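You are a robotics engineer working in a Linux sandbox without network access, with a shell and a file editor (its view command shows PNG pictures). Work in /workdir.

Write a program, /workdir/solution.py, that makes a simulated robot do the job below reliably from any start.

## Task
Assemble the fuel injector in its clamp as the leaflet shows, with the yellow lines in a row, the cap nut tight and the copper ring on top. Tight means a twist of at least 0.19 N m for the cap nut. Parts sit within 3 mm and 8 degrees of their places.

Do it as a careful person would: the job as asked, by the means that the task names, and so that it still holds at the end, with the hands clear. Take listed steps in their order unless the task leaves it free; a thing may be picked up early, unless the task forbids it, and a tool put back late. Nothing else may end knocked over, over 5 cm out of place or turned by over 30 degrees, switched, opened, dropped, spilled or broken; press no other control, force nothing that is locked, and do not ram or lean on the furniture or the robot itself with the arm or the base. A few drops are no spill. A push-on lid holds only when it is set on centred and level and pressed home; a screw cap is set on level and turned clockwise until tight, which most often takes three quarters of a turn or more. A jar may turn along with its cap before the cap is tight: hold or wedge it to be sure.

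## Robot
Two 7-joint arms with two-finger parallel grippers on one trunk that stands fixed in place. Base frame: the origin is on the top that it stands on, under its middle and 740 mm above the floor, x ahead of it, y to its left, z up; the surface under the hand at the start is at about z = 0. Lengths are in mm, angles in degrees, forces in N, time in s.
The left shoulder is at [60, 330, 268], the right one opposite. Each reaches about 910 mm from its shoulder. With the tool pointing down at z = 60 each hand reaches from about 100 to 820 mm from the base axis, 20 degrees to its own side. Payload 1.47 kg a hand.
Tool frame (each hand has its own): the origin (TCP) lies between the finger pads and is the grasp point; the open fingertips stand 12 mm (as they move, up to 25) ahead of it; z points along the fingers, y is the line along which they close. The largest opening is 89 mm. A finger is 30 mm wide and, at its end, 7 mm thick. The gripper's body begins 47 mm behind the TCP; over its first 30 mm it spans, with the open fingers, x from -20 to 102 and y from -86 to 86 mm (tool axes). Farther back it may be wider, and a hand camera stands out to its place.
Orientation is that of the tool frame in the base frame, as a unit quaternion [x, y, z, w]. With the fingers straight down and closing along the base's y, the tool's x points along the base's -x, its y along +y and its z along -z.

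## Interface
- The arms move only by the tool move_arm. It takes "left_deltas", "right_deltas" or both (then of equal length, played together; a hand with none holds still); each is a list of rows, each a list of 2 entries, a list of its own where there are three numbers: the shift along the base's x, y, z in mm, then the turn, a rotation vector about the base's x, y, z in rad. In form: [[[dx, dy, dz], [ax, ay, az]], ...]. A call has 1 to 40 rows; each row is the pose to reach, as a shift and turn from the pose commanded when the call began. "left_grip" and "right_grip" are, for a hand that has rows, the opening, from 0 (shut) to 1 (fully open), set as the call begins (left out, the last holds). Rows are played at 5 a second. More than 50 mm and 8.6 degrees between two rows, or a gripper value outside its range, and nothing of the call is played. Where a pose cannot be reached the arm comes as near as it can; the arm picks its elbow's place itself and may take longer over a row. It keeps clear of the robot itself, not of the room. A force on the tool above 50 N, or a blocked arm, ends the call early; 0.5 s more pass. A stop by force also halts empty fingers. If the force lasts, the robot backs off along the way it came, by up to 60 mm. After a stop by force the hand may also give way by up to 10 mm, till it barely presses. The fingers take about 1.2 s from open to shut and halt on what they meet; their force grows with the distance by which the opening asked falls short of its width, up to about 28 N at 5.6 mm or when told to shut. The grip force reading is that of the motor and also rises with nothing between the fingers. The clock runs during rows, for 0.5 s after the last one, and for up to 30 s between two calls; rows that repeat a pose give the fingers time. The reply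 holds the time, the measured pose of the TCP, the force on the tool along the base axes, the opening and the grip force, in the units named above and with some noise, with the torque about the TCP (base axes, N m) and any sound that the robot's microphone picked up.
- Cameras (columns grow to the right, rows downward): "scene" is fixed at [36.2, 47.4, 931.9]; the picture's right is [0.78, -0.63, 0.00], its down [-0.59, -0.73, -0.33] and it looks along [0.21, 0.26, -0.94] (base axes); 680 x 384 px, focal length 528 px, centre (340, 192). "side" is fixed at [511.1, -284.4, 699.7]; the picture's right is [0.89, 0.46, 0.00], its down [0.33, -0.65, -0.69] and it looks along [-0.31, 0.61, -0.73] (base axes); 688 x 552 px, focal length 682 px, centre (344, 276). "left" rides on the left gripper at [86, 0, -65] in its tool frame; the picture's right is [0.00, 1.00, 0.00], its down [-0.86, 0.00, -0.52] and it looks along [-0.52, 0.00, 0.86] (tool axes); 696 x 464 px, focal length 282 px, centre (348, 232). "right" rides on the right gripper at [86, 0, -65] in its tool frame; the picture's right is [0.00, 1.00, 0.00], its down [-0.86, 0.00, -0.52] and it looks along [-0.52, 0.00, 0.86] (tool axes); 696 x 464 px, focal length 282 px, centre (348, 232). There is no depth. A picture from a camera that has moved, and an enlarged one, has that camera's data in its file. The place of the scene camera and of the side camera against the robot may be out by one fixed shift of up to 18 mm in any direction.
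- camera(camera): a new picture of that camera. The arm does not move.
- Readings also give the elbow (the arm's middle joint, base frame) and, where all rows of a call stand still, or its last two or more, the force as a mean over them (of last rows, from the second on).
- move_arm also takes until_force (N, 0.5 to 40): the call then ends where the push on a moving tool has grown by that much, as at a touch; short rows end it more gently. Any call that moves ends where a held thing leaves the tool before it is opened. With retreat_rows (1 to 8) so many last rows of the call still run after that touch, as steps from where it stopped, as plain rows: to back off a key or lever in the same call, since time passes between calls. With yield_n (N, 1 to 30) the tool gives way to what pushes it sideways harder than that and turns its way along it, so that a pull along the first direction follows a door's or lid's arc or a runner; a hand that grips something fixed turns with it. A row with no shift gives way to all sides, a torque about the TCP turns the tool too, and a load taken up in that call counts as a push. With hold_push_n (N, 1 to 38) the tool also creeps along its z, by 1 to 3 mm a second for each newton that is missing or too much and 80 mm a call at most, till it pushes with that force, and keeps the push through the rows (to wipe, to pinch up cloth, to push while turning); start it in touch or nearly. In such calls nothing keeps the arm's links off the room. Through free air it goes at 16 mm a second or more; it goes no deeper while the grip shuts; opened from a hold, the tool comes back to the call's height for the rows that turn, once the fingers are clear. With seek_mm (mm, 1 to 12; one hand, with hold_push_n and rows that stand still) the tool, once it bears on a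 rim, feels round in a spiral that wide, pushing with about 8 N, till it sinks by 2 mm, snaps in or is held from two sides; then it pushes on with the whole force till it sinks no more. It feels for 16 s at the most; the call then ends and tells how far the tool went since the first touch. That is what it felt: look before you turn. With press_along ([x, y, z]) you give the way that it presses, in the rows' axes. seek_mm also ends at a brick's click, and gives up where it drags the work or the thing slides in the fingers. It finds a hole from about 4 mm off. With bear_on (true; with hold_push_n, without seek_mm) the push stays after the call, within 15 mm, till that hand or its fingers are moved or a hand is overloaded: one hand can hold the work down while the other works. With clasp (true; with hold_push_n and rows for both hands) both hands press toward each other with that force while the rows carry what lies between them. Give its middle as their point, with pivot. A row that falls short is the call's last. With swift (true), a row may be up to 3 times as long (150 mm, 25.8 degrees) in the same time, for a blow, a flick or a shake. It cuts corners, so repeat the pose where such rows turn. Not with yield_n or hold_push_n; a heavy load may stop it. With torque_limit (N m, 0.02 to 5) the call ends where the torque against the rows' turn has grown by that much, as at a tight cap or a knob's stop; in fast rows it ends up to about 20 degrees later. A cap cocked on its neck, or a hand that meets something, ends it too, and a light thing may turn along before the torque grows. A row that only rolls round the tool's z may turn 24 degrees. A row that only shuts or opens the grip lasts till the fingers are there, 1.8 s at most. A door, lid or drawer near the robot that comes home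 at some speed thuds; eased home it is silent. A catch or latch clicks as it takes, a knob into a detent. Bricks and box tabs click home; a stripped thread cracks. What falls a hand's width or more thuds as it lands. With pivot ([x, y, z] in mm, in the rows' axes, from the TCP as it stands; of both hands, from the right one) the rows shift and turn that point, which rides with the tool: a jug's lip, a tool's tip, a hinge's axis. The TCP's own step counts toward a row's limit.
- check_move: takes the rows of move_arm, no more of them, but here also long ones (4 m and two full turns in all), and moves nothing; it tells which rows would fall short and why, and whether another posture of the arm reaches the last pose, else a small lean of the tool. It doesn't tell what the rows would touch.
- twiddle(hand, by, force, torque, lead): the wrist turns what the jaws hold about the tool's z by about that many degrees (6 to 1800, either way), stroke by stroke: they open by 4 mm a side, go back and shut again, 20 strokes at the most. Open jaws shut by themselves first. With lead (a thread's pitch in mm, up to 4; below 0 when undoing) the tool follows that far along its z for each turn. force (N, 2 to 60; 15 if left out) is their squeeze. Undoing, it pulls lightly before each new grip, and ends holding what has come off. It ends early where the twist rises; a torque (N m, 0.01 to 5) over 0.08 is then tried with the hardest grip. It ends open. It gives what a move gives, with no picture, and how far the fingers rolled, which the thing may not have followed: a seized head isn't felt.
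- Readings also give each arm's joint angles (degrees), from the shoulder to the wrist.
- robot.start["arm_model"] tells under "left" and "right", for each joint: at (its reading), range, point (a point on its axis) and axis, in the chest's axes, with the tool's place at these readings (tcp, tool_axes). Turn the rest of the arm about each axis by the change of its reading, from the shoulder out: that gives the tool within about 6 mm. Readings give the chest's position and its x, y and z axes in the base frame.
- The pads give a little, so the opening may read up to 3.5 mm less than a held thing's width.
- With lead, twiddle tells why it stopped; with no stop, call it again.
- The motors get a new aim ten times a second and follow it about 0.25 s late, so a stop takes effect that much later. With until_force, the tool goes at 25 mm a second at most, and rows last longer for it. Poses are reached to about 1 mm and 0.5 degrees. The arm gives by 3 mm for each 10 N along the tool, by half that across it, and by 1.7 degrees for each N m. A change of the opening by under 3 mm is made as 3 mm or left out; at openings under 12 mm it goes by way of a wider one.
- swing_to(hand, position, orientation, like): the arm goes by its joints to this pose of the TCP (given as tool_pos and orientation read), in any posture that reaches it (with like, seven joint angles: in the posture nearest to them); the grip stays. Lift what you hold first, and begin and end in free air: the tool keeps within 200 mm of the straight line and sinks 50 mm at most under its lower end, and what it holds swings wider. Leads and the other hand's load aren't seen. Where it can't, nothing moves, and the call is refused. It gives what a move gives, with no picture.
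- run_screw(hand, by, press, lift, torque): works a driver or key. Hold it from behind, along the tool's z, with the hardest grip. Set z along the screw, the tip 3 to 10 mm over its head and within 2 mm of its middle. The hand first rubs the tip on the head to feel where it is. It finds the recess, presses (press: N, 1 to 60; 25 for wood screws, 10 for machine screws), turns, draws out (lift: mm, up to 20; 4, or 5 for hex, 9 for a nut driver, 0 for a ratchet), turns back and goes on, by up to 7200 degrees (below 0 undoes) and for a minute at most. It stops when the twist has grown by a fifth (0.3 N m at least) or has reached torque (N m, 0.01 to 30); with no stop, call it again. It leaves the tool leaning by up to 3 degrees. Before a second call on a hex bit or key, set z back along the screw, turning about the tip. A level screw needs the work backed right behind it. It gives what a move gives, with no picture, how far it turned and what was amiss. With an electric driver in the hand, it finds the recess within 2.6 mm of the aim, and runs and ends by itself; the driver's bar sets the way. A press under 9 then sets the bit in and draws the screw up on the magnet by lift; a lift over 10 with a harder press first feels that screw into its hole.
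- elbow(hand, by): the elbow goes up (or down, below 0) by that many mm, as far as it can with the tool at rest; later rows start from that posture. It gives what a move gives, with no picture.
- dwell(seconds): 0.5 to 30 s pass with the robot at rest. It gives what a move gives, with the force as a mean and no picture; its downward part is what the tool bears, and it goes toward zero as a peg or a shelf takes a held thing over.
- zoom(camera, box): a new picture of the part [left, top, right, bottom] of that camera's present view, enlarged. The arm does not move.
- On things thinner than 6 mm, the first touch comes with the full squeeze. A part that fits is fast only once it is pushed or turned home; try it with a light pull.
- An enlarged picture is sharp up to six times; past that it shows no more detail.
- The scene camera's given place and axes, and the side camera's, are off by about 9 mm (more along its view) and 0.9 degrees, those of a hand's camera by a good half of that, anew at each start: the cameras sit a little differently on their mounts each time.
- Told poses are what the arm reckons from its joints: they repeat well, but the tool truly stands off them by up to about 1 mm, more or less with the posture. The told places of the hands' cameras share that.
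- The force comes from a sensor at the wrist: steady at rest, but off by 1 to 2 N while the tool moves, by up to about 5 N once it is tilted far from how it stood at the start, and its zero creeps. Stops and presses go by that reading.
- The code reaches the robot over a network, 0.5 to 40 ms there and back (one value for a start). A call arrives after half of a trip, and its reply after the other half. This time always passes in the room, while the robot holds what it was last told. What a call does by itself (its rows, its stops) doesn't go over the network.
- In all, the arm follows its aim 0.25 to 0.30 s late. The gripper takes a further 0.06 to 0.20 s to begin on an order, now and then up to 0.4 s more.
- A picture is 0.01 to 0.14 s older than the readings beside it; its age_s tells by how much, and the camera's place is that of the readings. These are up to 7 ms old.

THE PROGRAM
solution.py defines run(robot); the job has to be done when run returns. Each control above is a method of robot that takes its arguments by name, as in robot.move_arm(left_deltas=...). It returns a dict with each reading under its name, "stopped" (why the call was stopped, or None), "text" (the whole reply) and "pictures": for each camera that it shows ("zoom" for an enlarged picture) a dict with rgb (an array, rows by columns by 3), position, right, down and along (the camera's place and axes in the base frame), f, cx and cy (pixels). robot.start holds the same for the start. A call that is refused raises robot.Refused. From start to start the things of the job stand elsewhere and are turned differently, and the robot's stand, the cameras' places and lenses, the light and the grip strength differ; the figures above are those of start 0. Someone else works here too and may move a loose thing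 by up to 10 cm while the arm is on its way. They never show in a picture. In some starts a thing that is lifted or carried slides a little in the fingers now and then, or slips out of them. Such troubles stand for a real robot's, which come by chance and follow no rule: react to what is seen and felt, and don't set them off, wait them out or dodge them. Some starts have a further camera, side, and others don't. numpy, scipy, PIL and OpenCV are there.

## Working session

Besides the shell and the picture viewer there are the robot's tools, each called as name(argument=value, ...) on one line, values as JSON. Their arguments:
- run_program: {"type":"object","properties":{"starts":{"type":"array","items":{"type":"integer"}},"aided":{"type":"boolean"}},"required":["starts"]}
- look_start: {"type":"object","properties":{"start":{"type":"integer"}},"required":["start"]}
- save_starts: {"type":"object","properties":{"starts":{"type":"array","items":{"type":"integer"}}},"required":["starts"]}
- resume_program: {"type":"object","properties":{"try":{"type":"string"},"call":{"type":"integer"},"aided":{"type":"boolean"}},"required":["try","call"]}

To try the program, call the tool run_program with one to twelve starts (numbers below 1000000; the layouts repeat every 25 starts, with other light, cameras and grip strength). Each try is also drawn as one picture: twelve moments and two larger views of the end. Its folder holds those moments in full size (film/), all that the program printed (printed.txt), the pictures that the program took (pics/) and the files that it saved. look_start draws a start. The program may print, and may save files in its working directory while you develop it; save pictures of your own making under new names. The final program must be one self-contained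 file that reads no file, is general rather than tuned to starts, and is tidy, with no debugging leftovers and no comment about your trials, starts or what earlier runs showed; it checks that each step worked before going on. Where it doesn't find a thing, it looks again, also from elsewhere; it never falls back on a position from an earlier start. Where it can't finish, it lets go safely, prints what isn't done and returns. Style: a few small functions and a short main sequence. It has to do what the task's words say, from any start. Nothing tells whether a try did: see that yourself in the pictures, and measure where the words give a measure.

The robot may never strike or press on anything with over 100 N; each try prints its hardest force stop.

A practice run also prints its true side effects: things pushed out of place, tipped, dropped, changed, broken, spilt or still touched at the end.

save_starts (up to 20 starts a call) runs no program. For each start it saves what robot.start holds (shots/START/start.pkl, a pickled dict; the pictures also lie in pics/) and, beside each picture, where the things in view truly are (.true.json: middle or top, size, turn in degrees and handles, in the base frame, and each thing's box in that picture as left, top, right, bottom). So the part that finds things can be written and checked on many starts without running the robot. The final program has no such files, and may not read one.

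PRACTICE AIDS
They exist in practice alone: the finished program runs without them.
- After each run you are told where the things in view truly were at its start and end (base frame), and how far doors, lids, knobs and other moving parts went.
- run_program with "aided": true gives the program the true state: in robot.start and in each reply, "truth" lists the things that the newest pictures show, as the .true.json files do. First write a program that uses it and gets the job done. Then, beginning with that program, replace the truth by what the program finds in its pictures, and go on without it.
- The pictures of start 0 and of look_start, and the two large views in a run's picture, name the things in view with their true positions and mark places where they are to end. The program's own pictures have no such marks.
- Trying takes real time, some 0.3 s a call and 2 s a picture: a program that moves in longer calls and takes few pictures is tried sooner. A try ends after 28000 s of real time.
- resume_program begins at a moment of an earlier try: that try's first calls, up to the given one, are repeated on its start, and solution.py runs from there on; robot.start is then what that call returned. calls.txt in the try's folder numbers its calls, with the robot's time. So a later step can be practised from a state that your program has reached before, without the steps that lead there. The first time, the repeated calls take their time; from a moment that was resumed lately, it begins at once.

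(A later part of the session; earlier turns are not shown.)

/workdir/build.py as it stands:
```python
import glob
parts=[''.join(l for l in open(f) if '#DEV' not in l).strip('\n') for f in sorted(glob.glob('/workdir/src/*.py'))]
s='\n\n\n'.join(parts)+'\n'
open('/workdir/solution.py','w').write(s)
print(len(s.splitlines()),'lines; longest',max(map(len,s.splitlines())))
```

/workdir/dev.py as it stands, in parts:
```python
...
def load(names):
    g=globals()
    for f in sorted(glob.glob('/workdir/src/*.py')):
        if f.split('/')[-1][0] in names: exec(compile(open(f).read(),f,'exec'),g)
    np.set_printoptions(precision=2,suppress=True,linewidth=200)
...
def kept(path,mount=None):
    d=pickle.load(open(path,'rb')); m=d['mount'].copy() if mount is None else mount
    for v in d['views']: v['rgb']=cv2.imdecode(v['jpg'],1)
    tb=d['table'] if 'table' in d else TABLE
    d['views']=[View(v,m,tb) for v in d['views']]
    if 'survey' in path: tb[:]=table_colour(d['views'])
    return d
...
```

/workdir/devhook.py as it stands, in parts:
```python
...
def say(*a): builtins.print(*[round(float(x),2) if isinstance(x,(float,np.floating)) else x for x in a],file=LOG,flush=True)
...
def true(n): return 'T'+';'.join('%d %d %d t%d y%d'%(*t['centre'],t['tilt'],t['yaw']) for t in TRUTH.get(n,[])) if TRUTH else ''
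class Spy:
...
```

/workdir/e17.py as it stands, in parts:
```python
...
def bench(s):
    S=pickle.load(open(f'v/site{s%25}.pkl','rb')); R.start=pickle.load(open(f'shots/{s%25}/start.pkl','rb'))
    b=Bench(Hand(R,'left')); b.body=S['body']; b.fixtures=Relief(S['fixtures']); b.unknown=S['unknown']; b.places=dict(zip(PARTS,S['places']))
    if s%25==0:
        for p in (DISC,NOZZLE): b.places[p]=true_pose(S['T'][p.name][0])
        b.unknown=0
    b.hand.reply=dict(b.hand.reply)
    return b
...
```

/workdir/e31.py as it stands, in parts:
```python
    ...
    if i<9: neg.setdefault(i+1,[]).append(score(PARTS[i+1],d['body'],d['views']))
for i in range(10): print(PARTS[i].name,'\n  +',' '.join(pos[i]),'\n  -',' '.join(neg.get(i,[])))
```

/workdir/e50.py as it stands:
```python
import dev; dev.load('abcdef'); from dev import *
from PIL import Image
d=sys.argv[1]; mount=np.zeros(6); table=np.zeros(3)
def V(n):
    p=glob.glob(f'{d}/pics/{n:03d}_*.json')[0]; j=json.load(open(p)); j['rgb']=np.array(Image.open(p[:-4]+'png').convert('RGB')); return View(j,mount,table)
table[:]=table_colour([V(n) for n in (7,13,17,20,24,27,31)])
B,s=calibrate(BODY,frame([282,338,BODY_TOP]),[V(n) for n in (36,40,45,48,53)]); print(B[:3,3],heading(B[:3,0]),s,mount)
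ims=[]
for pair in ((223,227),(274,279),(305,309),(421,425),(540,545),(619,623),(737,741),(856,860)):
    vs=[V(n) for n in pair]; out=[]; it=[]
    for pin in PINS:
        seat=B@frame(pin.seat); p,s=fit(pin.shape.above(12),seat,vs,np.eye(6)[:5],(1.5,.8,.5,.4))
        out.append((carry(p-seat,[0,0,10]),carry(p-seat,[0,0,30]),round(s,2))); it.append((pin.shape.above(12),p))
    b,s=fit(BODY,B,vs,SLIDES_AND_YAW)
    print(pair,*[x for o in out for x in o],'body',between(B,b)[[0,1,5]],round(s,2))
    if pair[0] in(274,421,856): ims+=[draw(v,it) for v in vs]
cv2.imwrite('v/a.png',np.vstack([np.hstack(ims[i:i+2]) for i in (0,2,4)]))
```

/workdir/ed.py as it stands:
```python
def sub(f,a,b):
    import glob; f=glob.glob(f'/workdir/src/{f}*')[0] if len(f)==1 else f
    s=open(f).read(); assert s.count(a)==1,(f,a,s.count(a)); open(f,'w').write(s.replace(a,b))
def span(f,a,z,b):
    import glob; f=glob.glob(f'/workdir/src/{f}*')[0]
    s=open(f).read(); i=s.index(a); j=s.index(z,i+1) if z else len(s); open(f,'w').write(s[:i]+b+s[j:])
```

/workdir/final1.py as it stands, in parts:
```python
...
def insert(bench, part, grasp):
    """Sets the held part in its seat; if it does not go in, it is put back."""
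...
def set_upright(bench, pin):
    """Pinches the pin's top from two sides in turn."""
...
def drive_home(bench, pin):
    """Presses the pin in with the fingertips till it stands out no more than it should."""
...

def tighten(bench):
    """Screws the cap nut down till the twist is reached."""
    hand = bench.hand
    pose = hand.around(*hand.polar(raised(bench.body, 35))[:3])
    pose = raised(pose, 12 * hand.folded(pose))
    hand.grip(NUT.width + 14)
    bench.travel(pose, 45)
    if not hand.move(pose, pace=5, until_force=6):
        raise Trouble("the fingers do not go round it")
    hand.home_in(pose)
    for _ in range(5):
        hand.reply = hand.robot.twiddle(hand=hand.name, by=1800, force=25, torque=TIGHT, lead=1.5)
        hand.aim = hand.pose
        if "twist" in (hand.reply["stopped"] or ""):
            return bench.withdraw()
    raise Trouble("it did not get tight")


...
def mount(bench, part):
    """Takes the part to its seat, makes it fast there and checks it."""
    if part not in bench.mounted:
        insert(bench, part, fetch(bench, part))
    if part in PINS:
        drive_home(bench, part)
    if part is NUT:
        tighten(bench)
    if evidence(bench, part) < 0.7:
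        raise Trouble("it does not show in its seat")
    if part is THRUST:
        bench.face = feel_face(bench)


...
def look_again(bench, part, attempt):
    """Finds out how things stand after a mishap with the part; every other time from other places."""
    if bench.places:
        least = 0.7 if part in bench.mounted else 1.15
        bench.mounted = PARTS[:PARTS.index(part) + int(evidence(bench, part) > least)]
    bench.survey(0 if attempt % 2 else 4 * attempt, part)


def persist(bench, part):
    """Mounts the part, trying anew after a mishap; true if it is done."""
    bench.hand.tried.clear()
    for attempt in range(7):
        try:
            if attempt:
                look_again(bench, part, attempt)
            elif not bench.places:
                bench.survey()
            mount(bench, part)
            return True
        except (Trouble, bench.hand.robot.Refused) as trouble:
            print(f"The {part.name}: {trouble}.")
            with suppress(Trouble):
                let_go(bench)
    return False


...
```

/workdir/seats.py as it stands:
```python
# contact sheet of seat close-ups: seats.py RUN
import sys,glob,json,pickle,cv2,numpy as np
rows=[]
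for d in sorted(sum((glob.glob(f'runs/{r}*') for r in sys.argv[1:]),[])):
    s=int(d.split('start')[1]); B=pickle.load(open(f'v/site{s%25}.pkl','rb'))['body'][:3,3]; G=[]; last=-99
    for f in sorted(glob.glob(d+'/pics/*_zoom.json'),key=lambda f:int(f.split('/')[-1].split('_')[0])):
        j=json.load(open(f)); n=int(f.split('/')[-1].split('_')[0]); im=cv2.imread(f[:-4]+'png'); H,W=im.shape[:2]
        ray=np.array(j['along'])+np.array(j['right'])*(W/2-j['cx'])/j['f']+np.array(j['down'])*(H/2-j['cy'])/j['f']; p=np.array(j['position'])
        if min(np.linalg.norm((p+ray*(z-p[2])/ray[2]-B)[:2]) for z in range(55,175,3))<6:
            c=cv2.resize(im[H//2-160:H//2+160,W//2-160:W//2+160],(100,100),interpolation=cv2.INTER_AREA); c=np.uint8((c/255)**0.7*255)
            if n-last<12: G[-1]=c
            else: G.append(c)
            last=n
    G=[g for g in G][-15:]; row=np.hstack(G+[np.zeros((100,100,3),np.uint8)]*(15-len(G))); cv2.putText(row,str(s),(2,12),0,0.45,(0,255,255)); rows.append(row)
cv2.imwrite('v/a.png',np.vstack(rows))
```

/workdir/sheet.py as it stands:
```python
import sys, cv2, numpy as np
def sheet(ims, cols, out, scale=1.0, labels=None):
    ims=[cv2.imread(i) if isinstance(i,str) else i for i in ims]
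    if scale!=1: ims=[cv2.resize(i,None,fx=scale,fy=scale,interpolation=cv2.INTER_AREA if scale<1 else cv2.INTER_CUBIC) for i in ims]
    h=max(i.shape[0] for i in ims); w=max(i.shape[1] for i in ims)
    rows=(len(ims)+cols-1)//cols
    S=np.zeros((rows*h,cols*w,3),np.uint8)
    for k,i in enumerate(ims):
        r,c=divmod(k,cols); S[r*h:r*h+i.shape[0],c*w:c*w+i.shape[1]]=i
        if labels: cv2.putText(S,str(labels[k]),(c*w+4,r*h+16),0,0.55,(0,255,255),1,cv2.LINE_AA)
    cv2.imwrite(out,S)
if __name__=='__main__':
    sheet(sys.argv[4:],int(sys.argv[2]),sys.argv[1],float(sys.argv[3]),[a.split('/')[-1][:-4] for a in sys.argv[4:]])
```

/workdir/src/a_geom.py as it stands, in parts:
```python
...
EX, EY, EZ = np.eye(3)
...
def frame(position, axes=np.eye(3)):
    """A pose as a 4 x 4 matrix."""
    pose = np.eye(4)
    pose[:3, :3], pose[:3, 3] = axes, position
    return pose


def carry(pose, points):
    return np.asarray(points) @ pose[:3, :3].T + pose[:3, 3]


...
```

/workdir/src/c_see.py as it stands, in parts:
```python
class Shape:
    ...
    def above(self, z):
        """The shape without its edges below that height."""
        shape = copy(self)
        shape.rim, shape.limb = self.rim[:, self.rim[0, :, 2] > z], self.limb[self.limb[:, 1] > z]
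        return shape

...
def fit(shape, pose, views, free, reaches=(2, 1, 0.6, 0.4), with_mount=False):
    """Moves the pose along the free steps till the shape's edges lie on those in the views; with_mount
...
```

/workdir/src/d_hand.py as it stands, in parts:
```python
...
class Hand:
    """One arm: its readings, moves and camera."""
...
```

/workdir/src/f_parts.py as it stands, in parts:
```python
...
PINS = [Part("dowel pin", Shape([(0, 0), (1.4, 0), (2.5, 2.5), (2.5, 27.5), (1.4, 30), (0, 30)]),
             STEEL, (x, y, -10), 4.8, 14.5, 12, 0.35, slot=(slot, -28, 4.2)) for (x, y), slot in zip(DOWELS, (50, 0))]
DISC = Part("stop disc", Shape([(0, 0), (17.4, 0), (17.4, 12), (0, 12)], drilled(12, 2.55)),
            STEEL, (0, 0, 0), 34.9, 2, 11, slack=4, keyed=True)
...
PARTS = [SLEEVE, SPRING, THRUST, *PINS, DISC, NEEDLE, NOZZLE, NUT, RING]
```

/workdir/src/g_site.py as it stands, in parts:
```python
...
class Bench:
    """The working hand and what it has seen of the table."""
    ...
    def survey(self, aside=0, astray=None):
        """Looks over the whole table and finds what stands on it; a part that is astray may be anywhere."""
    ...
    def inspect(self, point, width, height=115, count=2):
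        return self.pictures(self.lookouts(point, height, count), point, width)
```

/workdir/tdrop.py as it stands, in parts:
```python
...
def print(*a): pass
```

View /workdir/v/a.png

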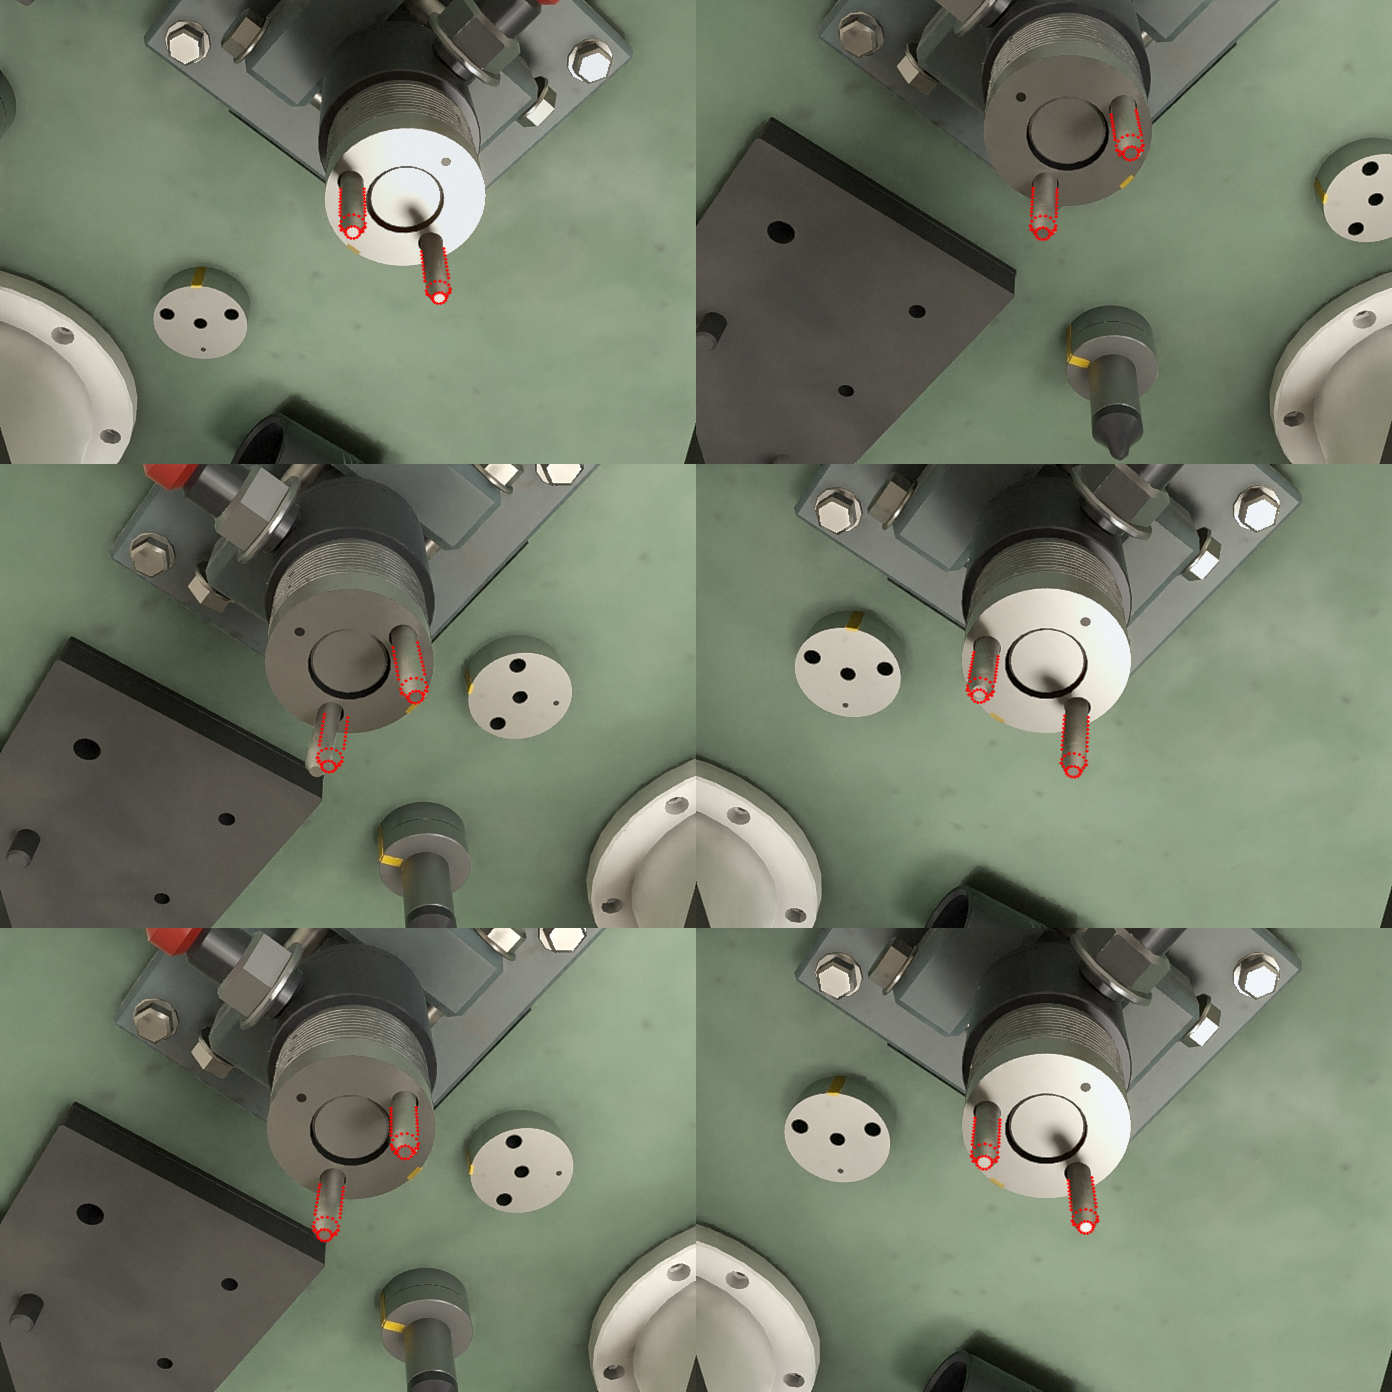

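```bash
cd /workdir
cat > e51.py <<'E'
import dev; dev.load('abcdef'); from dev import *
R=[]
for f in sorted(glob.glob('runs/0[34]*/k*_set.pkl')):
    d=pickle.load(open(f,'rb'))
    if d.get('part')!=4: continue
    d=kept(f); B=d['body']; vs=d['views']; row=[]
    for pin in PINS:
        seat=B@frame(pin.seat); p,s=fit(pin.shape.above(12),seat,vs,np.eye(6)[:5],(1.5,.8,.5,.4))
        T=[t for t in d['truth'].get('dowel pin',[]) if np.linalg.norm(np.array(t['centre'])-carry(seat,[0,0,15]))<5]
        if T: R.append((T[0]['tilt'],np.degrees(np.arccos(p[2,2])),s,np.linalg.norm(carry(p-seat,[0,0,30])[:2])))
R=np.array(R)
for t in np.unique(R[:,0]):
    r=R[R[:,0]==t]; print(t,len(r),'tilt',np.percentile(r[:,1],[0,50,90,100]),'share',np.percentile(r[:,2],[0,10,50]),'top',np.percentile(r[:,3],[0,50,90,100]))
E
python e51.py
```

```text
0.0 24 tilt [0.27 0.6  1.8  2.2 ] share [0.41 0.52 0.62] top [0.23 0.42 0.6  0.67]
1.0 37 tilt [0.21 1.21 2.12 6.62] share [0.48 0.51 0.6 ] top [0.16 0.65 0.93 1.04]
2.0 17 tilt [1.26 1.71 2.01 2.22] share [0.47 0.54 0.62] top [0.39 0.97 1.11 1.2 ]
6.0 1 tilt [2.14 2.14 2.14 2.14] share [0.34 0.34 0.34] top [0.45 0.45 0.45 0.45]
178.0 2 tilt [1.33 1.35 1.37 1.38] share [0.6  0.6  0.61] top [0.98 1.01 1.03 1.04]
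180.0 3 tilt [0.51 0.6  0.65 0.66] share [0.61 0.61 0.62] top [0.43 0.62 0.64 0.65]
```

```bash
cd /workdir && python - <<'E'
from ed import *
sub('i','''def tighten(bench):''','''def straighten_pins(bench):
    """Sets right each pin that is seen to lean."""
    views = bench.inspect(carry(bench.body, 20 * EZ), 90, 70)
    for pin in PINS:
        pose, share = fit(pin.shape.above(pin.hidden), bench.seat(pin), views, np.eye(6)[:5], (1.5, 0.8, 0.5, 0.4))
        say("  lean", carry(pose - bench.seat(pin), 2 * pin.shape.middle), share, true("dowel pin"))  #DEV
        if share < 0.45 or np.hypot(*carry(pose - bench.seat(pin), 2 * pin.shape.middle)[:2]) > 1.1:
            set_upright(bench, pin)
            drive_home(bench, pin)


def tighten(bench):''')
sub('i','''    if part not in bench.mounted:
        insert(''','''    if part not in bench.mounted:
        if part is DISC:
            straighten_pins(bench)
        insert(''')
sub('j','4 * attempt','3 * attempt')
sub('j','range(7)','range(10)')
E
cat > tres2.py <<'E'
def run(robot):
    robot=Spy(robot); S=pickle.load(open('/workdir/shots/24/start.pkl','rb')); robot.start.setdefault('arm_model',S['arm_model']); robot.start.setdefault('chest position',S['chest position'])
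    b=Bench(Hand(robot,'left')); b.mounted=PARTS[:5]; b.survey(); B=b.body
    for pin,d in zip(PINS,([2.5,.5,0],[-2.5,1,0])):
        b.body=B@frame(d); set_upright(b,pin)
    b.body=B
    for part in PARTS[5:8]: say('RESULT',persist(b,part))
E
./mk tres2.py
```

```text
(no output)
```

resume_program(try="046_start1024", call=247, aided=true)

```text
start 1024: the program ran to its end; ended at 637 s after 259 calls; force stops 0; side effects: none; picture: runs/050_start1024/film.png
truly, at the start (base frame, mm): spacer sleeve middle [414.0, 276.0, 7.0], turned -1.0 degrees; spring middle [343.0, 432.0, 16.0], turned 37.0 degrees; thrust piece middle [389.0, 442.0, 10.0], turned -45.0 degrees; dowel pin middle [218.0, 501.0, 19.0], turned -78.0 degrees; dowel pin middle [228.0, 452.0, 19.0], turned -78.0 degrees; stop disc middle [160.0, 301.0, 6.0], turned 139.0 degrees; nozzle needle middle [208.0, 550.0, 31.0], turned -78.0 degrees; nozzle middle [161.0, 414.0, 30.0], turned 118.0 degrees; copper ring middle [372.0, 184.0, 18.0], turned -72.0 degrees; cap nut middle [136.0, 212.0, 22.0], turned 9.0 degrees; valve bonnet middle [360.0, -65.0, 23.0], turned -82.0 degrees; corroded disc middle [475.0, -89.0, 37.0], turned -82.0 degrees; ring peg middle [372.0, 184.0, 11.0], turned -72.0 degrees; new disc middle [370.0, -200.0, 37.0], turned -82.0 degrees; injector leaflet middle [530.0, 384.0, 133.0], turned -81.0 degrees
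truly, at the end (base frame, mm): thrust piece middle [282.0, 338.0, 90.0], turned 5.0 degrees; dowel pin middle [276.0, 349.0, 105.0], turned -116.0 degrees; dowel pin middle [280.0, 325.0, 105.0], turned -98.0 degrees; stop disc middle [282.0, 337.0, 106.0], turned -81.0 degrees; nozzle needle middle [282.0, 337.0, 127.0], turned -131.0 degrees; nozzle middle [282.0, 337.0, 142.0], turned -82.0 degrees; copper ring middle [372.0, 184.0, 18.0], turned -72.0 degrees; cap nut middle [136.0, 212.0, 22.0], turned 9.0 degrees; parts holder middle [246.0, 506.0, 14.0], turned -78.0 degrees; injector leaflet middle [530.0, 384.0, 133.0], turned -81.0 degrees; ring peg middle [372.0, 184.0, 11.0], turned -72.0 degrees; new disc middle [370.0, -200.0, 37.0], turned -82.0 degrees; scrap tray middle [434.0, -575.0, 15.0], turned -82.0 degrees
```

```bash
cd /workdir && cut -c1-170 runs/050_start1024/log.txt
```

```text
body [282.2 337.5 100.4] -171.48 0.82 [ 2.1 -2.7 -2.   0.2 -0.3 -0. ]
  pinch T277 349 105 t1 y-115;280 325 105 t0 y-98
  pinch T277 349 105 t1 y-115;279 325 105 t6 y-98
  pinch T277 348 105 t4 y-115;279 325 105 t6 y-98
  pinch T277 348 105 t6 y-116;279 325 105 t6 y-98
  lean [-1.5  0.1 -2.2] 0.37 T277 348 105 t6 y-116;279 325 105 t6 y-98
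  pinch T277 348 105 t6 y-116;279 325 105 t6 y-98
  pinch T277 348 105 t6 y-116;280 325 105 t1 y-98
  touch [-0.2 -0.1 -0.9] [-0.8, -0.2, 0.9] -0.0
  excess -0.9
  lean [ 0.4 -0.8  1.6] 0.32 T277 348 105 t6 y-116;280 325 105 t0 y-98
  pinch T277 349 105 t5 y-116;280 325 105 t0 y-98
  pinch T276 349 105 t1 y-116;280 325 105 t0 y-98
  touch [-0.3 -0.2 -1. ] [-0.5, 0.5, 0.5] -0.0
  excess -1.0
locate stop disc [160.1 300.1   6. ] 1.0 [np.float64(1.19)] T160 301 6 t0 y139
   SHORT 158 [  0.1   0.1 -50.1   0.1  -0.2   0. ] [-17. 106.  54.  -9. -27.   0.] [ 21. -44.   1. 173.  -2.  78.  -4.]
   REFUSED 160 [-17. 106.  69.  -9. -27.  -0.] [ 21. -36.   0. 176.  -2.  67.  -3.] [ 18. -42.   0. 144.   0.  78.  -0.]
 hover 0.93 [-0.  -0.1] [-16.8 105.7  31.1  -8.8 -27.    0. ] [111.2 -27.    0. ] 31.25
 gripped 34.8 [-0.  -0.  -0.4 -0.   0.1 -0. ] [0.0, 0.1, -0.8] 166
   SHORT 169 [-0.7 -0.5 76.8  0.2  0.  -0.1] [-17. 106. 122.  -9. -27.   0.] [ 19. -29.   2. 177.  -2.  59.  -4.]
 entry [282.1 337.6 131.4] T282 337 131 t0 y-82 175
  peck [ 0.1  0.2 -0.1] T282 337 106 t0 y-82
 set 1.95 [ 0.1 -0.3 -0.1] [0.2 0.1] T282 337 106 t0 y-81 186
RESULT True
locate nozzle needle [208.  549.5  30.9] 1.0 [np.float64(1.05)] T208 550 31 t0 y-78
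 hover 0.61 [ 0.3 -0.1] [ 56.  264.7  52.6   4.   -0.    0. ] [ 6.6 -0.   0. ] 0.63
 gripped 8.1 [ 0.2  0.   0.2  0.  -0.1 -0. ] [-0.1, 0.4, -0.7] 201
 entry [282.2 337.8 151.7] T282 338 151 t0 y-131 209
  peck [-0.  0.  0.] T282 337 127 t0 y-131
 set 1.65 [-0.1 -0.2  0.1] [0. 0.] T282 337 127 t0 y-131 220
RESULT True
locate nozzle [161.2 414.4  30. ] 1.0 [np.float64(1.08), np.float64(0.27), np.float64(0.21)] T161 414 30 t0 y118
 hover 0.71 [-0.3  0.3] [ 40.4 132.3  51.1  62.6 -27.    0. ] [-98.1 -27.   -0. ] 23.99
 gripped 17.9 [-0.2 -0.   0.1  0.   0.  -0. ] [-0.6, 0.3, -0.7] 237
 entry [281.9 337.5 156.1] T282 337 156 t0 y-82 247
  peck [-0.1  0.2 -0.4] T282 338 142 t0 y-82
 set 1.97 [ 0.3 -0.1 -0.4] [0. 0.] T282 337 142 t0 y-82 258
RESULT True
```

```bash
cd /workdir && python build.py && cp solution.py final2.py && diff final1.py final2.py
```

```text
1425 lines; longest 120
1319a1320,1329
> def straighten_pins(bench):
>     """Sets right each pin that is seen to lean."""
>     views = bench.inspect(carry(bench.body, 20 * EZ), 90, 70)
>     for pin in PINS:
>         pose, share = fit(pin.shape.above(pin.hidden), bench.seat(pin), views, np.eye(6)[:5], (1.5, 0.8, 0.5, 0.4))
>         if share < 0.45 or np.hypot(*carry(pose - bench.seat(pin), 2 * pin.shape.middle)[:2]) > 1.1:
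>             set_upright(bench, pin)
>             drive_home(bench, pin)
> 
> 
1357a1368,1369
>         if part is DISC:
>             straighten_pins(bench)
1384c1396
<     bench.survey(0 if attempt % 2 else 4 * attempt, part)
---
>     bench.survey(0 if attempt % 2 else 3 * attempt, part)
1390c1402
<     for attempt in range(7):
---
>     for attempt in range(10):
```

run_program(starts=[2000,2002,2004,2006,2012,2013,2024])

```text
start 2000: the program ran to its end; ended at 735 s after 489 calls; force stops 0; side effects: none; picture: runs/051_start2000/film.png
truly, at the start (base frame, mm): spacer sleeve middle [420.0, 277.0, 7.0], turned -21.0 degrees; spring middle [311.0, 501.0, 16.0], turned -36.0 degrees; thrust piece middle [203.0, 150.0, 10.0], turned -31.0 degrees; dowel pin middle [293.0, 373.0, 19.0], turned -80.0 degrees; dowel pin middle [301.0, 323.0, 19.0], turned -80.0 degrees; stop disc middle [250.0, 86.0, 6.0], turned -87.0 degrees; nozzle needle middle [285.0, 422.0, 31.0], turned -80.0 degrees; nozzle middle [130.0, 230.0, 30.0], turned 79.0 degrees; copper ring middle [268.0, -50.0, 18.0], turned -79.0 degrees; cap nut middle [108.0, 109.0, 22.0], turned 108.0 degrees; injector leaflet middle [564.0, 182.0, 133.0], turned -97.0 degrees; parts holder middle [321.0, 377.0, 14.0], turned -80.0 degrees; ring peg middle [268.0, -50.0, 11.0], turned -79.0 degrees; corroded disc middle [383.0, -251.0, 37.0], turned -95.0 degrees; valve bonnet middle [276.0, -201.0, 23.0], turned -95.0 degrees
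truly, at the end (base frame, mm): spacer sleeve middle [291.0, 209.0, 51.0], turned -3.0 degrees; spring middle [292.0, 209.0, 73.0], turned -112.0 degrees; thrust piece middle [291.0, 209.0, 90.0], turned -27.0 degrees; dowel pin middle [289.0, 221.0, 105.0], turned -101.0 degrees; dowel pin middle [287.0, 197.0, 105.0], turned -85.0 degrees; stop disc middle [292.0, 209.0, 106.0], turned -95.0 degrees; nozzle needle middle [292.0, 209.0, 127.0], turned -132.0 degrees; nozzle middle [292.0, 209.0, 142.0], turned -95.0 degrees; copper ring middle [292.0, 209.0, 144.0], turned -53.0 degrees; cap nut middle [292.0, 209.0, 112.0], turned -124.0 degrees; parts holder middle [321.0, 377.0, 14.0], turned -80.0 degrees; injector leaflet middle [564.0, 182.0, 133.0], turned -97.0 degrees; new disc middle [255.0, -335.0, 37.0], turned -95.0 degrees; valve leaflet middle [523.0, -534.0, 133.0], turned -95.0 degrees; corroded disc middle [383.0, -251.0, 37.0], turned -95.0 degrees; ring peg middle [268.0, -50.0, 11.0], turned -79.0 degrees
The nozzle: it is no longer where it was.
The injector is assembled and its cap nut is tight.

start 2002: the program ran to its end; ended at 638 s after 428 calls; force stops 0; side effects: none; picture: runs/051_start2002/film.png
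truly, at the start (base frame, mm): spacer sleeve middle [331.0, 503.0, 7.0], turned 90.0 degrees; spring middle [232.0, 384.0, 16.0], turned 73.0 degrees; thrust piece middle [193.0, 140.0, 10.0], turned -82.0 degrees; dowel pin middle [356.0, 346.0, 19.0], turned -100.0 degrees; dowel pin middle [348.0, 297.0, 19.0], turned -100.0 degrees; stop disc middle [400.0, 67.0, 6.0], turned 54.0 degrees; nozzle needle middle [364.0, 395.0, 31.0], turned -100.0 degrees; nozzle middle [434.0, 141.0, 30.0], turned -60.0 degrees; copper ring middle [135.0, 58.0, 18.0], turned -55.0 degrees; cap nut middle [151.0, -79.0, 22.0], turned -110.0 degrees; parts holder middle [384.0, 341.0, 14.0], turned -100.0 degrees; injector leaflet middle [574.0, 178.0, 133.0], turned -90.0 degrees; ring peg middle [135.0, 58.0, 11.0], turned -55.0 degrees
truly, at the end (base frame, mm): spacer sleeve middle [327.0, 188.0, 51.0], turned 64.0 degrees; spring middle [327.0, 188.0, 73.0], turned 34.0 degrees; thrust piece middle [327.0, 188.0, 90.0], turned -54.0 degrees; stop disc middle [327.0, 189.0, 106.0], turned -92.0 degrees; nozzle needle middle [327.0, 189.0, 127.0], turned -147.0 degrees; nozzle middle [327.0, 189.0, 142.0], turned -90.0 degrees; copper ring middle [328.0, 189.0, 144.0], turned -13.0 degrees; cap nut middle [327.0, 188.0, 112.0], turned -110.0 degrees; injector leaflet middle [574.0, 178.0, 133.0], turned -90.0 degrees; parts holder middle [384.0, 341.0, 14.0], turned -100.0 degrees; new disc middle [326.0, -357.0, 37.0], turned -91.0 degrees; ring peg middle [135.0, 58.0, 11.0], turned -55.0 degrees; valve bonnet middle [339.0, -222.0, 23.0], turned -91.0 degrees; corroded disc middle [448.0, -264.0, 37.0], turned -91.0 degrees
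The injector is assembled and its cap nut is tight.

start 2004: the program ran to its end; ended at 1275 s after 810 calls; force stops 0; side effects: none; picture: runs/051_start2004/film.png
truly, at the start (base frame, mm): spacer sleeve middle [425.0, 382.0, 7.0], turned 126.0 degrees; spring middle [320.0, 246.0, 26.0], turned -55.0 degrees; thrust piece middle [126.0, 65.0, 10.0], turned -81.0 degrees; dowel pin middle [285.0, 375.0, 19.0], turned -82.0 degrees; dowel pin middle [292.0, 325.0, 19.0], turned -82.0 degrees; stop disc middle [397.0, 60.0, 6.0], turned -76.0 degrees; nozzle needle middle [278.0, 424.0, 31.0], turned -82.0 degrees; nozzle middle [197.0, 149.0, 30.0], turned 139.0 degrees; copper ring middle [229.0, -4.0, 18.0], turned -129.0 degrees; cap nut middle [400.0, -143.0, 22.0], turned -144.0 degrees; injector leaflet middle [580.0, 130.0, 133.0], turned -100.0 degrees; parts holder middle [313.0, 379.0, 14.0], turned -82.0 degrees; ring peg middle [229.0, -4.0, 11.0], turned -129.0 degrees; valve bonnet middle [292.0, -221.0, 23.0], turned -96.0 degrees; corroded disc middle [398.0, -272.0, 37.0], turned -96.0 degrees
truly, at the end (base frame, mm): spacer sleeve middle [312.0, 189.0, 51.0], turned 43.0 degrees; thrust piece middle [313.0, 189.0, 90.0], turned -48.0 degrees; stop disc middle [313.0, 189.0, 106.0], turned -96.0 degrees; nozzle needle middle [313.0, 189.0, 127.0], turned -148.0 degrees; nozzle middle [313.0, 189.0, 142.0], turned -94.0 degrees; copper ring middle [312.0, 189.0, 144.0], turned -106.0 degrees; cap nut middle [313.0, 189.0, 112.0], turned -177.0 degrees; parts holder middle [313.0, 379.0, 14.0], turned -82.0 degrees; injector leaflet middle [580.0, 130.0, 133.0], turned -100.0 degrees; new disc middle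 [269.0, -355.0, 37.0], turned -96.0 degrees; ring peg middle [229.0, -4.0, 11.0], turned -129.0 degrees; corroded disc middle [398.0, -272.0, 37.0], turned -96.0 degrees; valve leaflet middle [534.0, -557.0, 133.0], turned -96.0 degrees; valve bonnet middle [292.0, -221.0, 23.0], turned -96.0 degrees
The spring: it is no longer where it was.
The dowel pin: it slipped out of the fingers.
The stop disc: it would not go in.
The nozzle: it slipped out of the fingers.
The cap nut: it is no longer where it was.
The injector is assembled and its cap nut is tight.

start 2006: the program ran to its end; ended at 907 s after 607 calls; force stops 0; side effects: none; picture: runs/051_start2006/film.png
truly, at the start (base frame, mm): spacer sleeve middle [244.0, 161.0, 7.0], turned 31.0 degrees; spring middle [414.0, 65.0, 16.0], turned 9.0 degrees; thrust piece middle [338.0, 451.0, 10.0], turned 170.0 degrees; dowel pin middle [384.0, 354.0, 19.0], turned -104.0 degrees; dowel pin middle [372.0, 305.0, 19.0], turned -104.0 degrees; stop disc middle [289.0, 37.0, 6.0], turned -31.0 degrees; nozzle needle middle [396.0, 402.0, 31.0], turned -104.0 degrees; nozzle middle [175.0, 299.0, 30.0], turned 112.0 degrees; copper ring middle [113.0, 22.0, 18.0], turned -97.0 degrees; cap nut middle [439.0, 199.0, 22.0], turned -6.0 degrees; parts holder middle [411.0, 347.0, 14.0], turned -104.0 degrees; injector leaflet middle [595.0, 225.0, 133.0], turned -96.0 degrees; ring peg middle [113.0, 22.0, 11.0], turned -97.0 degrees
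truly, at the end (base frame, mm): spacer sleeve middle [309.0, 164.0, 51.0], turned -179.0 degrees; spring middle [310.0, 164.0, 73.0], turned -15.0 degrees; thrust piece middle [309.0, 164.0, 90.0], turned 108.0 degrees; stop disc middle [309.0, 164.0, 106.0], turned -99.0 degrees; nozzle needle middle [309.0, 164.0, 127.0], turned -159.0 degrees; nozzle middle [309.0, 164.0, 142.0], turned -98.0 degrees; copper ring middle [309.0, 164.0, 144.0], turned -107.0 degrees; cap nut middle [309.0, 164.0, 112.0], turned 1.0 degrees; new disc middle [233.0, -376.0, 37.0], turned -99.0 degrees; parts holder middle [411.0, 347.0, 14.0], turned -104.0 degrees; injector leaflet middle [595.0, 225.0, 133.0], turned -96.0 degrees; corroded disc middle [367.0, -301.0, 37.0], turned -99.0 degrees; ring peg middle [113.0, 22.0, 11.0], turned -97.0 degrees; valve leaflet middle [486.0, -594.0, 133.0], turned -99.0 degrees; valve bonnet middle [265.0, -244.0, 23.0], turned -99.0 degrees
The stop disc: it slipped out of the fingers.
The nozzle: it slipped out of the fingers.
The injector is assembled and its cap nut is tight.

start 2012: the program ran to its end; ended at 682 s after 460 calls; force stops 0; side effects: none; picture: runs/051_start2012/film.png
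truly, at the start (base frame, mm): spacer sleeve middle [367.0, 394.0, 7.0], turned 70.0 degrees; spring middle [385.0, 221.0, 16.0], turned 122.0 degrees; thrust piece middle [165.0, 197.0, 10.0], turned -102.0 degrees; dowel pin middle [193.0, 348.0, 19.0], turned -75.0 degrees; dowel pin middle [206.0, 299.0, 19.0], turned -75.0 degrees; stop disc middle [420.0, 274.0, 6.0], turned 117.0 degrees; nozzle needle middle [181.0, 396.0, 31.0], turned -75.0 degrees; nozzle middle [455.0, 127.0, 30.0], turned 166.0 degrees; copper ring middle [362.0, -25.0, 18.0], turned -122.0 degrees; cap nut middle [194.0, 17.0, 22.0], turned -162.0 degrees; ring peg middle [362.0, -25.0, 11.0], turned -122.0 degrees; parts holder middle [220.0, 355.0, 14.0], turned -75.0 degrees; injector leaflet middle [605.0, 166.0, 133.0], turned -86.0 degrees; valve bonnet middle [369.0, -188.0, 23.0], turned -85.0 degrees
truly, at the end (base frame, mm): spring middle [315.0, 218.0, 73.0], turned 106.0 degrees; thrust piece middle [315.0, 218.0, 90.0], turned -83.0 degrees; dowel pin middle [310.0, 230.0, 105.0], turned -70.0 degrees; dowel pin middle [312.0, 206.0, 105.0], turned -70.0 degrees; stop disc middle [315.0, 219.0, 106.0], turned -85.0 degrees; nozzle needle middle [315.0, 219.0, 127.0], turned -129.0 degrees; nozzle middle [315.0, 219.0, 142.0], turned -85.0 degrees; copper ring middle [315.0, 219.0, 144.0], turned -103.0 degrees; cap nut middle [315.0, 219.0, 112.0], turned -106.0 degrees; parts holder middle [220.0, 355.0, 14.0], turned -75.0 degrees; new disc middle [370.0, -324.0, 37.0], turned -85.0 degrees; injector leaflet middle [605.0, 166.0, 133.0], turned -86.0 degrees; ring peg middle [362.0, -25.0, 11.0], turned -122.0 degrees; valve bonnet middle [369.0, -188.0, 23.0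], turned -85.0 degrees; corroded disc middle [482.0, -219.0, 37.0], turned -85.0 degrees
The copper ring: it slipped out of the fingers.
The injector is assembled and its cap nut is tight.

start 2013: the program ran to its end; ended at 1416 s after 856 calls; force stops 0; side effects: none; picture: runs/051_start2013/film.png
truly, at the start (base frame, mm): spacer sleeve middle [474.0, 467.0, 23.0], turned 30.0 degrees; spring middle [501.0, 422.0, 16.0], turned -168.0 degrees; thrust piece middle [373.0, 132.0, 10.0], turned -76.0 degrees; dowel pin middle [417.0, 465.0, 19.0], turned -106.0 degrees; dowel pin middle [403.0, 417.0, 19.0], turned -106.0 degrees; stop disc middle [254.0, 259.0, 6.0], turned 176.0 degrees; nozzle needle middle [431.0, 513.0, 31.0], turned -106.0 degrees; nozzle middle [190.0, 332.0, 30.0], turned 77.0 degrees; copper ring middle [172.0, 161.0, 18.0], turned -66.0 degrees; cap nut middle [254.0, 147.0, 22.0], turned 17.0 degrees; parts holder middle [444.0, 457.0, 14.0], turned -106.0 degrees; injector leaflet middle [621.0, 224.0, 133.0], turned -103.0 degrees; corroded disc middle [378.0, -216.0, 37.0], turned -103.0 degrees; valve bonnet middle [280.0, -152.0, 23.0], turned -103.0 degrees; ring peg middle [172.0, 161.0, 11.0], turned -66.0 degrees
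truly, at the end (base frame, mm): spacer sleeve middle [351.0, 252.0, 51.0], turned -35.0 degrees; spring middle [351.0, 252.0, 73.0], turned -157.0 degrees; thrust piece middle [351.0, 253.0, 90.0], turned -60.0 degrees; stop disc middle [351.0, 252.0, 106.0], turned -103.0 degrees; nozzle needle middle [351.0, 252.0, 127.0], turned -150.0 degrees; nozzle middle [133.0, 296.0, 13.0], turned 138.0 degrees; copper ring middle [172.0, 161.0, 18.0], turned -66.0 degrees; cap nut middle [254.0, 147.0, 22.0], turned 17.0 degrees; ring peg middle [172.0, 161.0, 11.0], turned -66.0 degrees; parts holder middle [444.0, 457.0, 14.0], turned -107.0 degrees; valve leaflet middle [478.0, -515.0, 133.0], turned -103.0 degrees; new disc middle [240.0, -282.0, 37.0], turned -103.0 degrees; corroded disc middle [378.0, -216.0, 37.0], turned -103.0 degrees; valve bonnet middle [280.0, -152.0, 23.0], turned -103.0 degrees; injector leaflet middle [621.0, 224.0, 133.0], turned -103.0 degrees; scrap tray middle [166.0, -655.0, 15.0], turned -103.0 degrees
The nozzle: it slipped out of the fingers.
The nozzle: the fingers could not get round it.
The nozzle: the fingers could not get round it.
The nozzle: the fingers could not get round it.
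The nozzle: the fingers could not get round it.
The nozzle: the fingers could not get round it.
The nozzle: the fingers could not get round it.
The nozzle: the fingers could not get round it.
The nozzle: the fingers could not get round it.
The nozzle: the fingers could not get round it.
Not mounted: nozzle, cap nut, copper ring

start 2024: the program ran to its end; ended at 694 s after 485 calls; force stops 0; side effects: none; picture: runs/051_start2024/film.png
truly, at the start (base frame, mm): spacer sleeve middle [414.0, 276.0, 7.0], turned -1.0 degrees; spring middle [343.0, 432.0, 16.0], turned 37.0 degrees; thrust piece middle [389.0, 442.0, 10.0], turned -45.0 degrees; dowel pin middle [218.0, 501.0, 19.0], turned -78.0 degrees; dowel pin middle [228.0, 452.0, 19.0], turned -78.0 degrees; stop disc middle [160.0, 301.0, 6.0], turned 139.0 degrees; nozzle needle middle [208.0, 550.0, 31.0], turned -78.0 degrees; nozzle middle [161.0, 414.0, 30.0], turned 118.0 degrees; copper ring middle [372.0, 184.0, 18.0], turned -72.0 degrees; cap nut middle [136.0, 212.0, 22.0], turned 9.0 degrees; valve bonnet middle [360.0, -65.0, 23.0], turned -82.0 degrees; ring peg middle [372.0, 184.0, 11.0], turned -72.0 degrees; corroded disc middle [475.0, -89.0, 37.0], turned -82.0 degrees; new disc middle [370.0, -200.0, 37.0], turned -82.0 degrees; injector leaflet middle [530.0, 384.0, 133.0], turned -81.0 degrees; parts holder middle [246.0, 506.0, 14.0], turned -78.0 degrees
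truly, at the end (base frame, mm): spacer sleeve middle [283.0, 337.0, 51.0], turned 41.0 degrees; spring middle [283.0, 337.0, 73.0], turned 36.0 degrees; thrust piece middle [282.0, 337.0, 90.0], turned 10.0 degrees; dowel pin middle [276.0, 349.0, 105.0], turned -115.0 degrees; dowel pin middle [280.0, 325.0, 105.0], turned -97.0 degrees; stop disc middle [283.0, 337.0, 106.0], turned -82.0 degrees; nozzle needle middle [282.0, 338.0, 127.0], turned -131.0 degrees; nozzle middle [282.0, 338.0, 142.0], turned -81.0 degrees; copper ring middle [282.0, 337.0, 144.0], turned -36.0 degrees; cap nut middle [282.0, 338.0, 112.0], turned 29.0 degrees; injector leaflet middle [530.0, 384.0, 133.0], turned -81.0 degrees; parts holder middle [246.0, 506.0, 14.0], turned -78.0 degrees; ring peg middle [372.0, 184.0, 11.0], turned -72.0 degrees; new disc middle [370.0, -200.0, 37.0], turned -82.0 degrees; scrap tray middle [434.0, -575.0, 15.0], turned -82.0 degrees
The injector is assembled and its cap nut is tight.
```

```bash
cd /workdir; python seats.py 051; cp v/a.png v/b.png; tail -45 runs/051_start2013/calls.txt | cut -d' ' -f1,2,4 | tr '\n' ';'; python - <<'E'
from PIL import Image, ImageDraw
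import glob
fs=sorted(glob.glob('runs/051_start2013/pics/*zoom.png'))
print([f[-12:-9] for f in fs][-44:])
fs=fs[-39:-30]+fs[-3:]
W,H=348,232
S=Image.new('RGB',(W*4,H*3))
for i,f in enumerate(fs):
    im=Image.open(f).convert('RGB').resize((W,H))
    ImageDraw.Draw(im).text((4,4),f[-12:-9],fill='yellow')
    S.paste(im,(i%4*W,i//4*H))
S.save('v/a.png')
E
```

```text
802 1317.6 swing_to;803 1319.5 swing_to;804 1320.3 swing_to;805 1322.2 move_arm;806 1322.3 camera;807 1323.3 move_arm;808 1325.2 swing_to;809 1326.1 swing_to;810 1329.4 move_arm;811 1329.5 camera;812 1331.9 swing_to;813 1332.6 move_arm;814 1332.6 camera;815 1334.3 swing_to;816 1335.1 move_arm;817 1335.1 camera;818 1336.8 swing_to;819 1338.3 move_arm;820 1338.3 camera;821 1340.0 swing_to;822 1340.8 move_arm;823 1340.8 camera;824 1343.4 swing_to;825 1344.1 move_arm;826 1344.1 camera;827 1374.9 swing_to;828 1375.7 move_arm;829 1375.7 zoom;830 1377.8 swing_to;831 1379.2 swing_to;832 1380.0 move_arm;833 1380.0 zoom;834 1399.8 move_arm;835 1402.6 move_arm;836 1402.7 check_move;837 1402.7 check_move;838 1402.7 check_move;839 1402.7 check_move;840 1402.8 check_move;841 1406.9 move_arm;842 1408.0 move_arm;843 1409.8 move_arm;844 1412.8 move_arm;845 1414.0 move_arm;846 1415.7 move_arm;['328', '332', '338', '354', '358', '362', '366', '374', '385', '389', '419', '423', '445', '449', '479', '483', '505', '509', '539', '543', '564', '568', '597', '601', '622', '627', '656', '660', '679', '684', '709', '714', '739', '744', '773', '777', '802', '806', '832', '836', '862', '866', '895', '899']
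```

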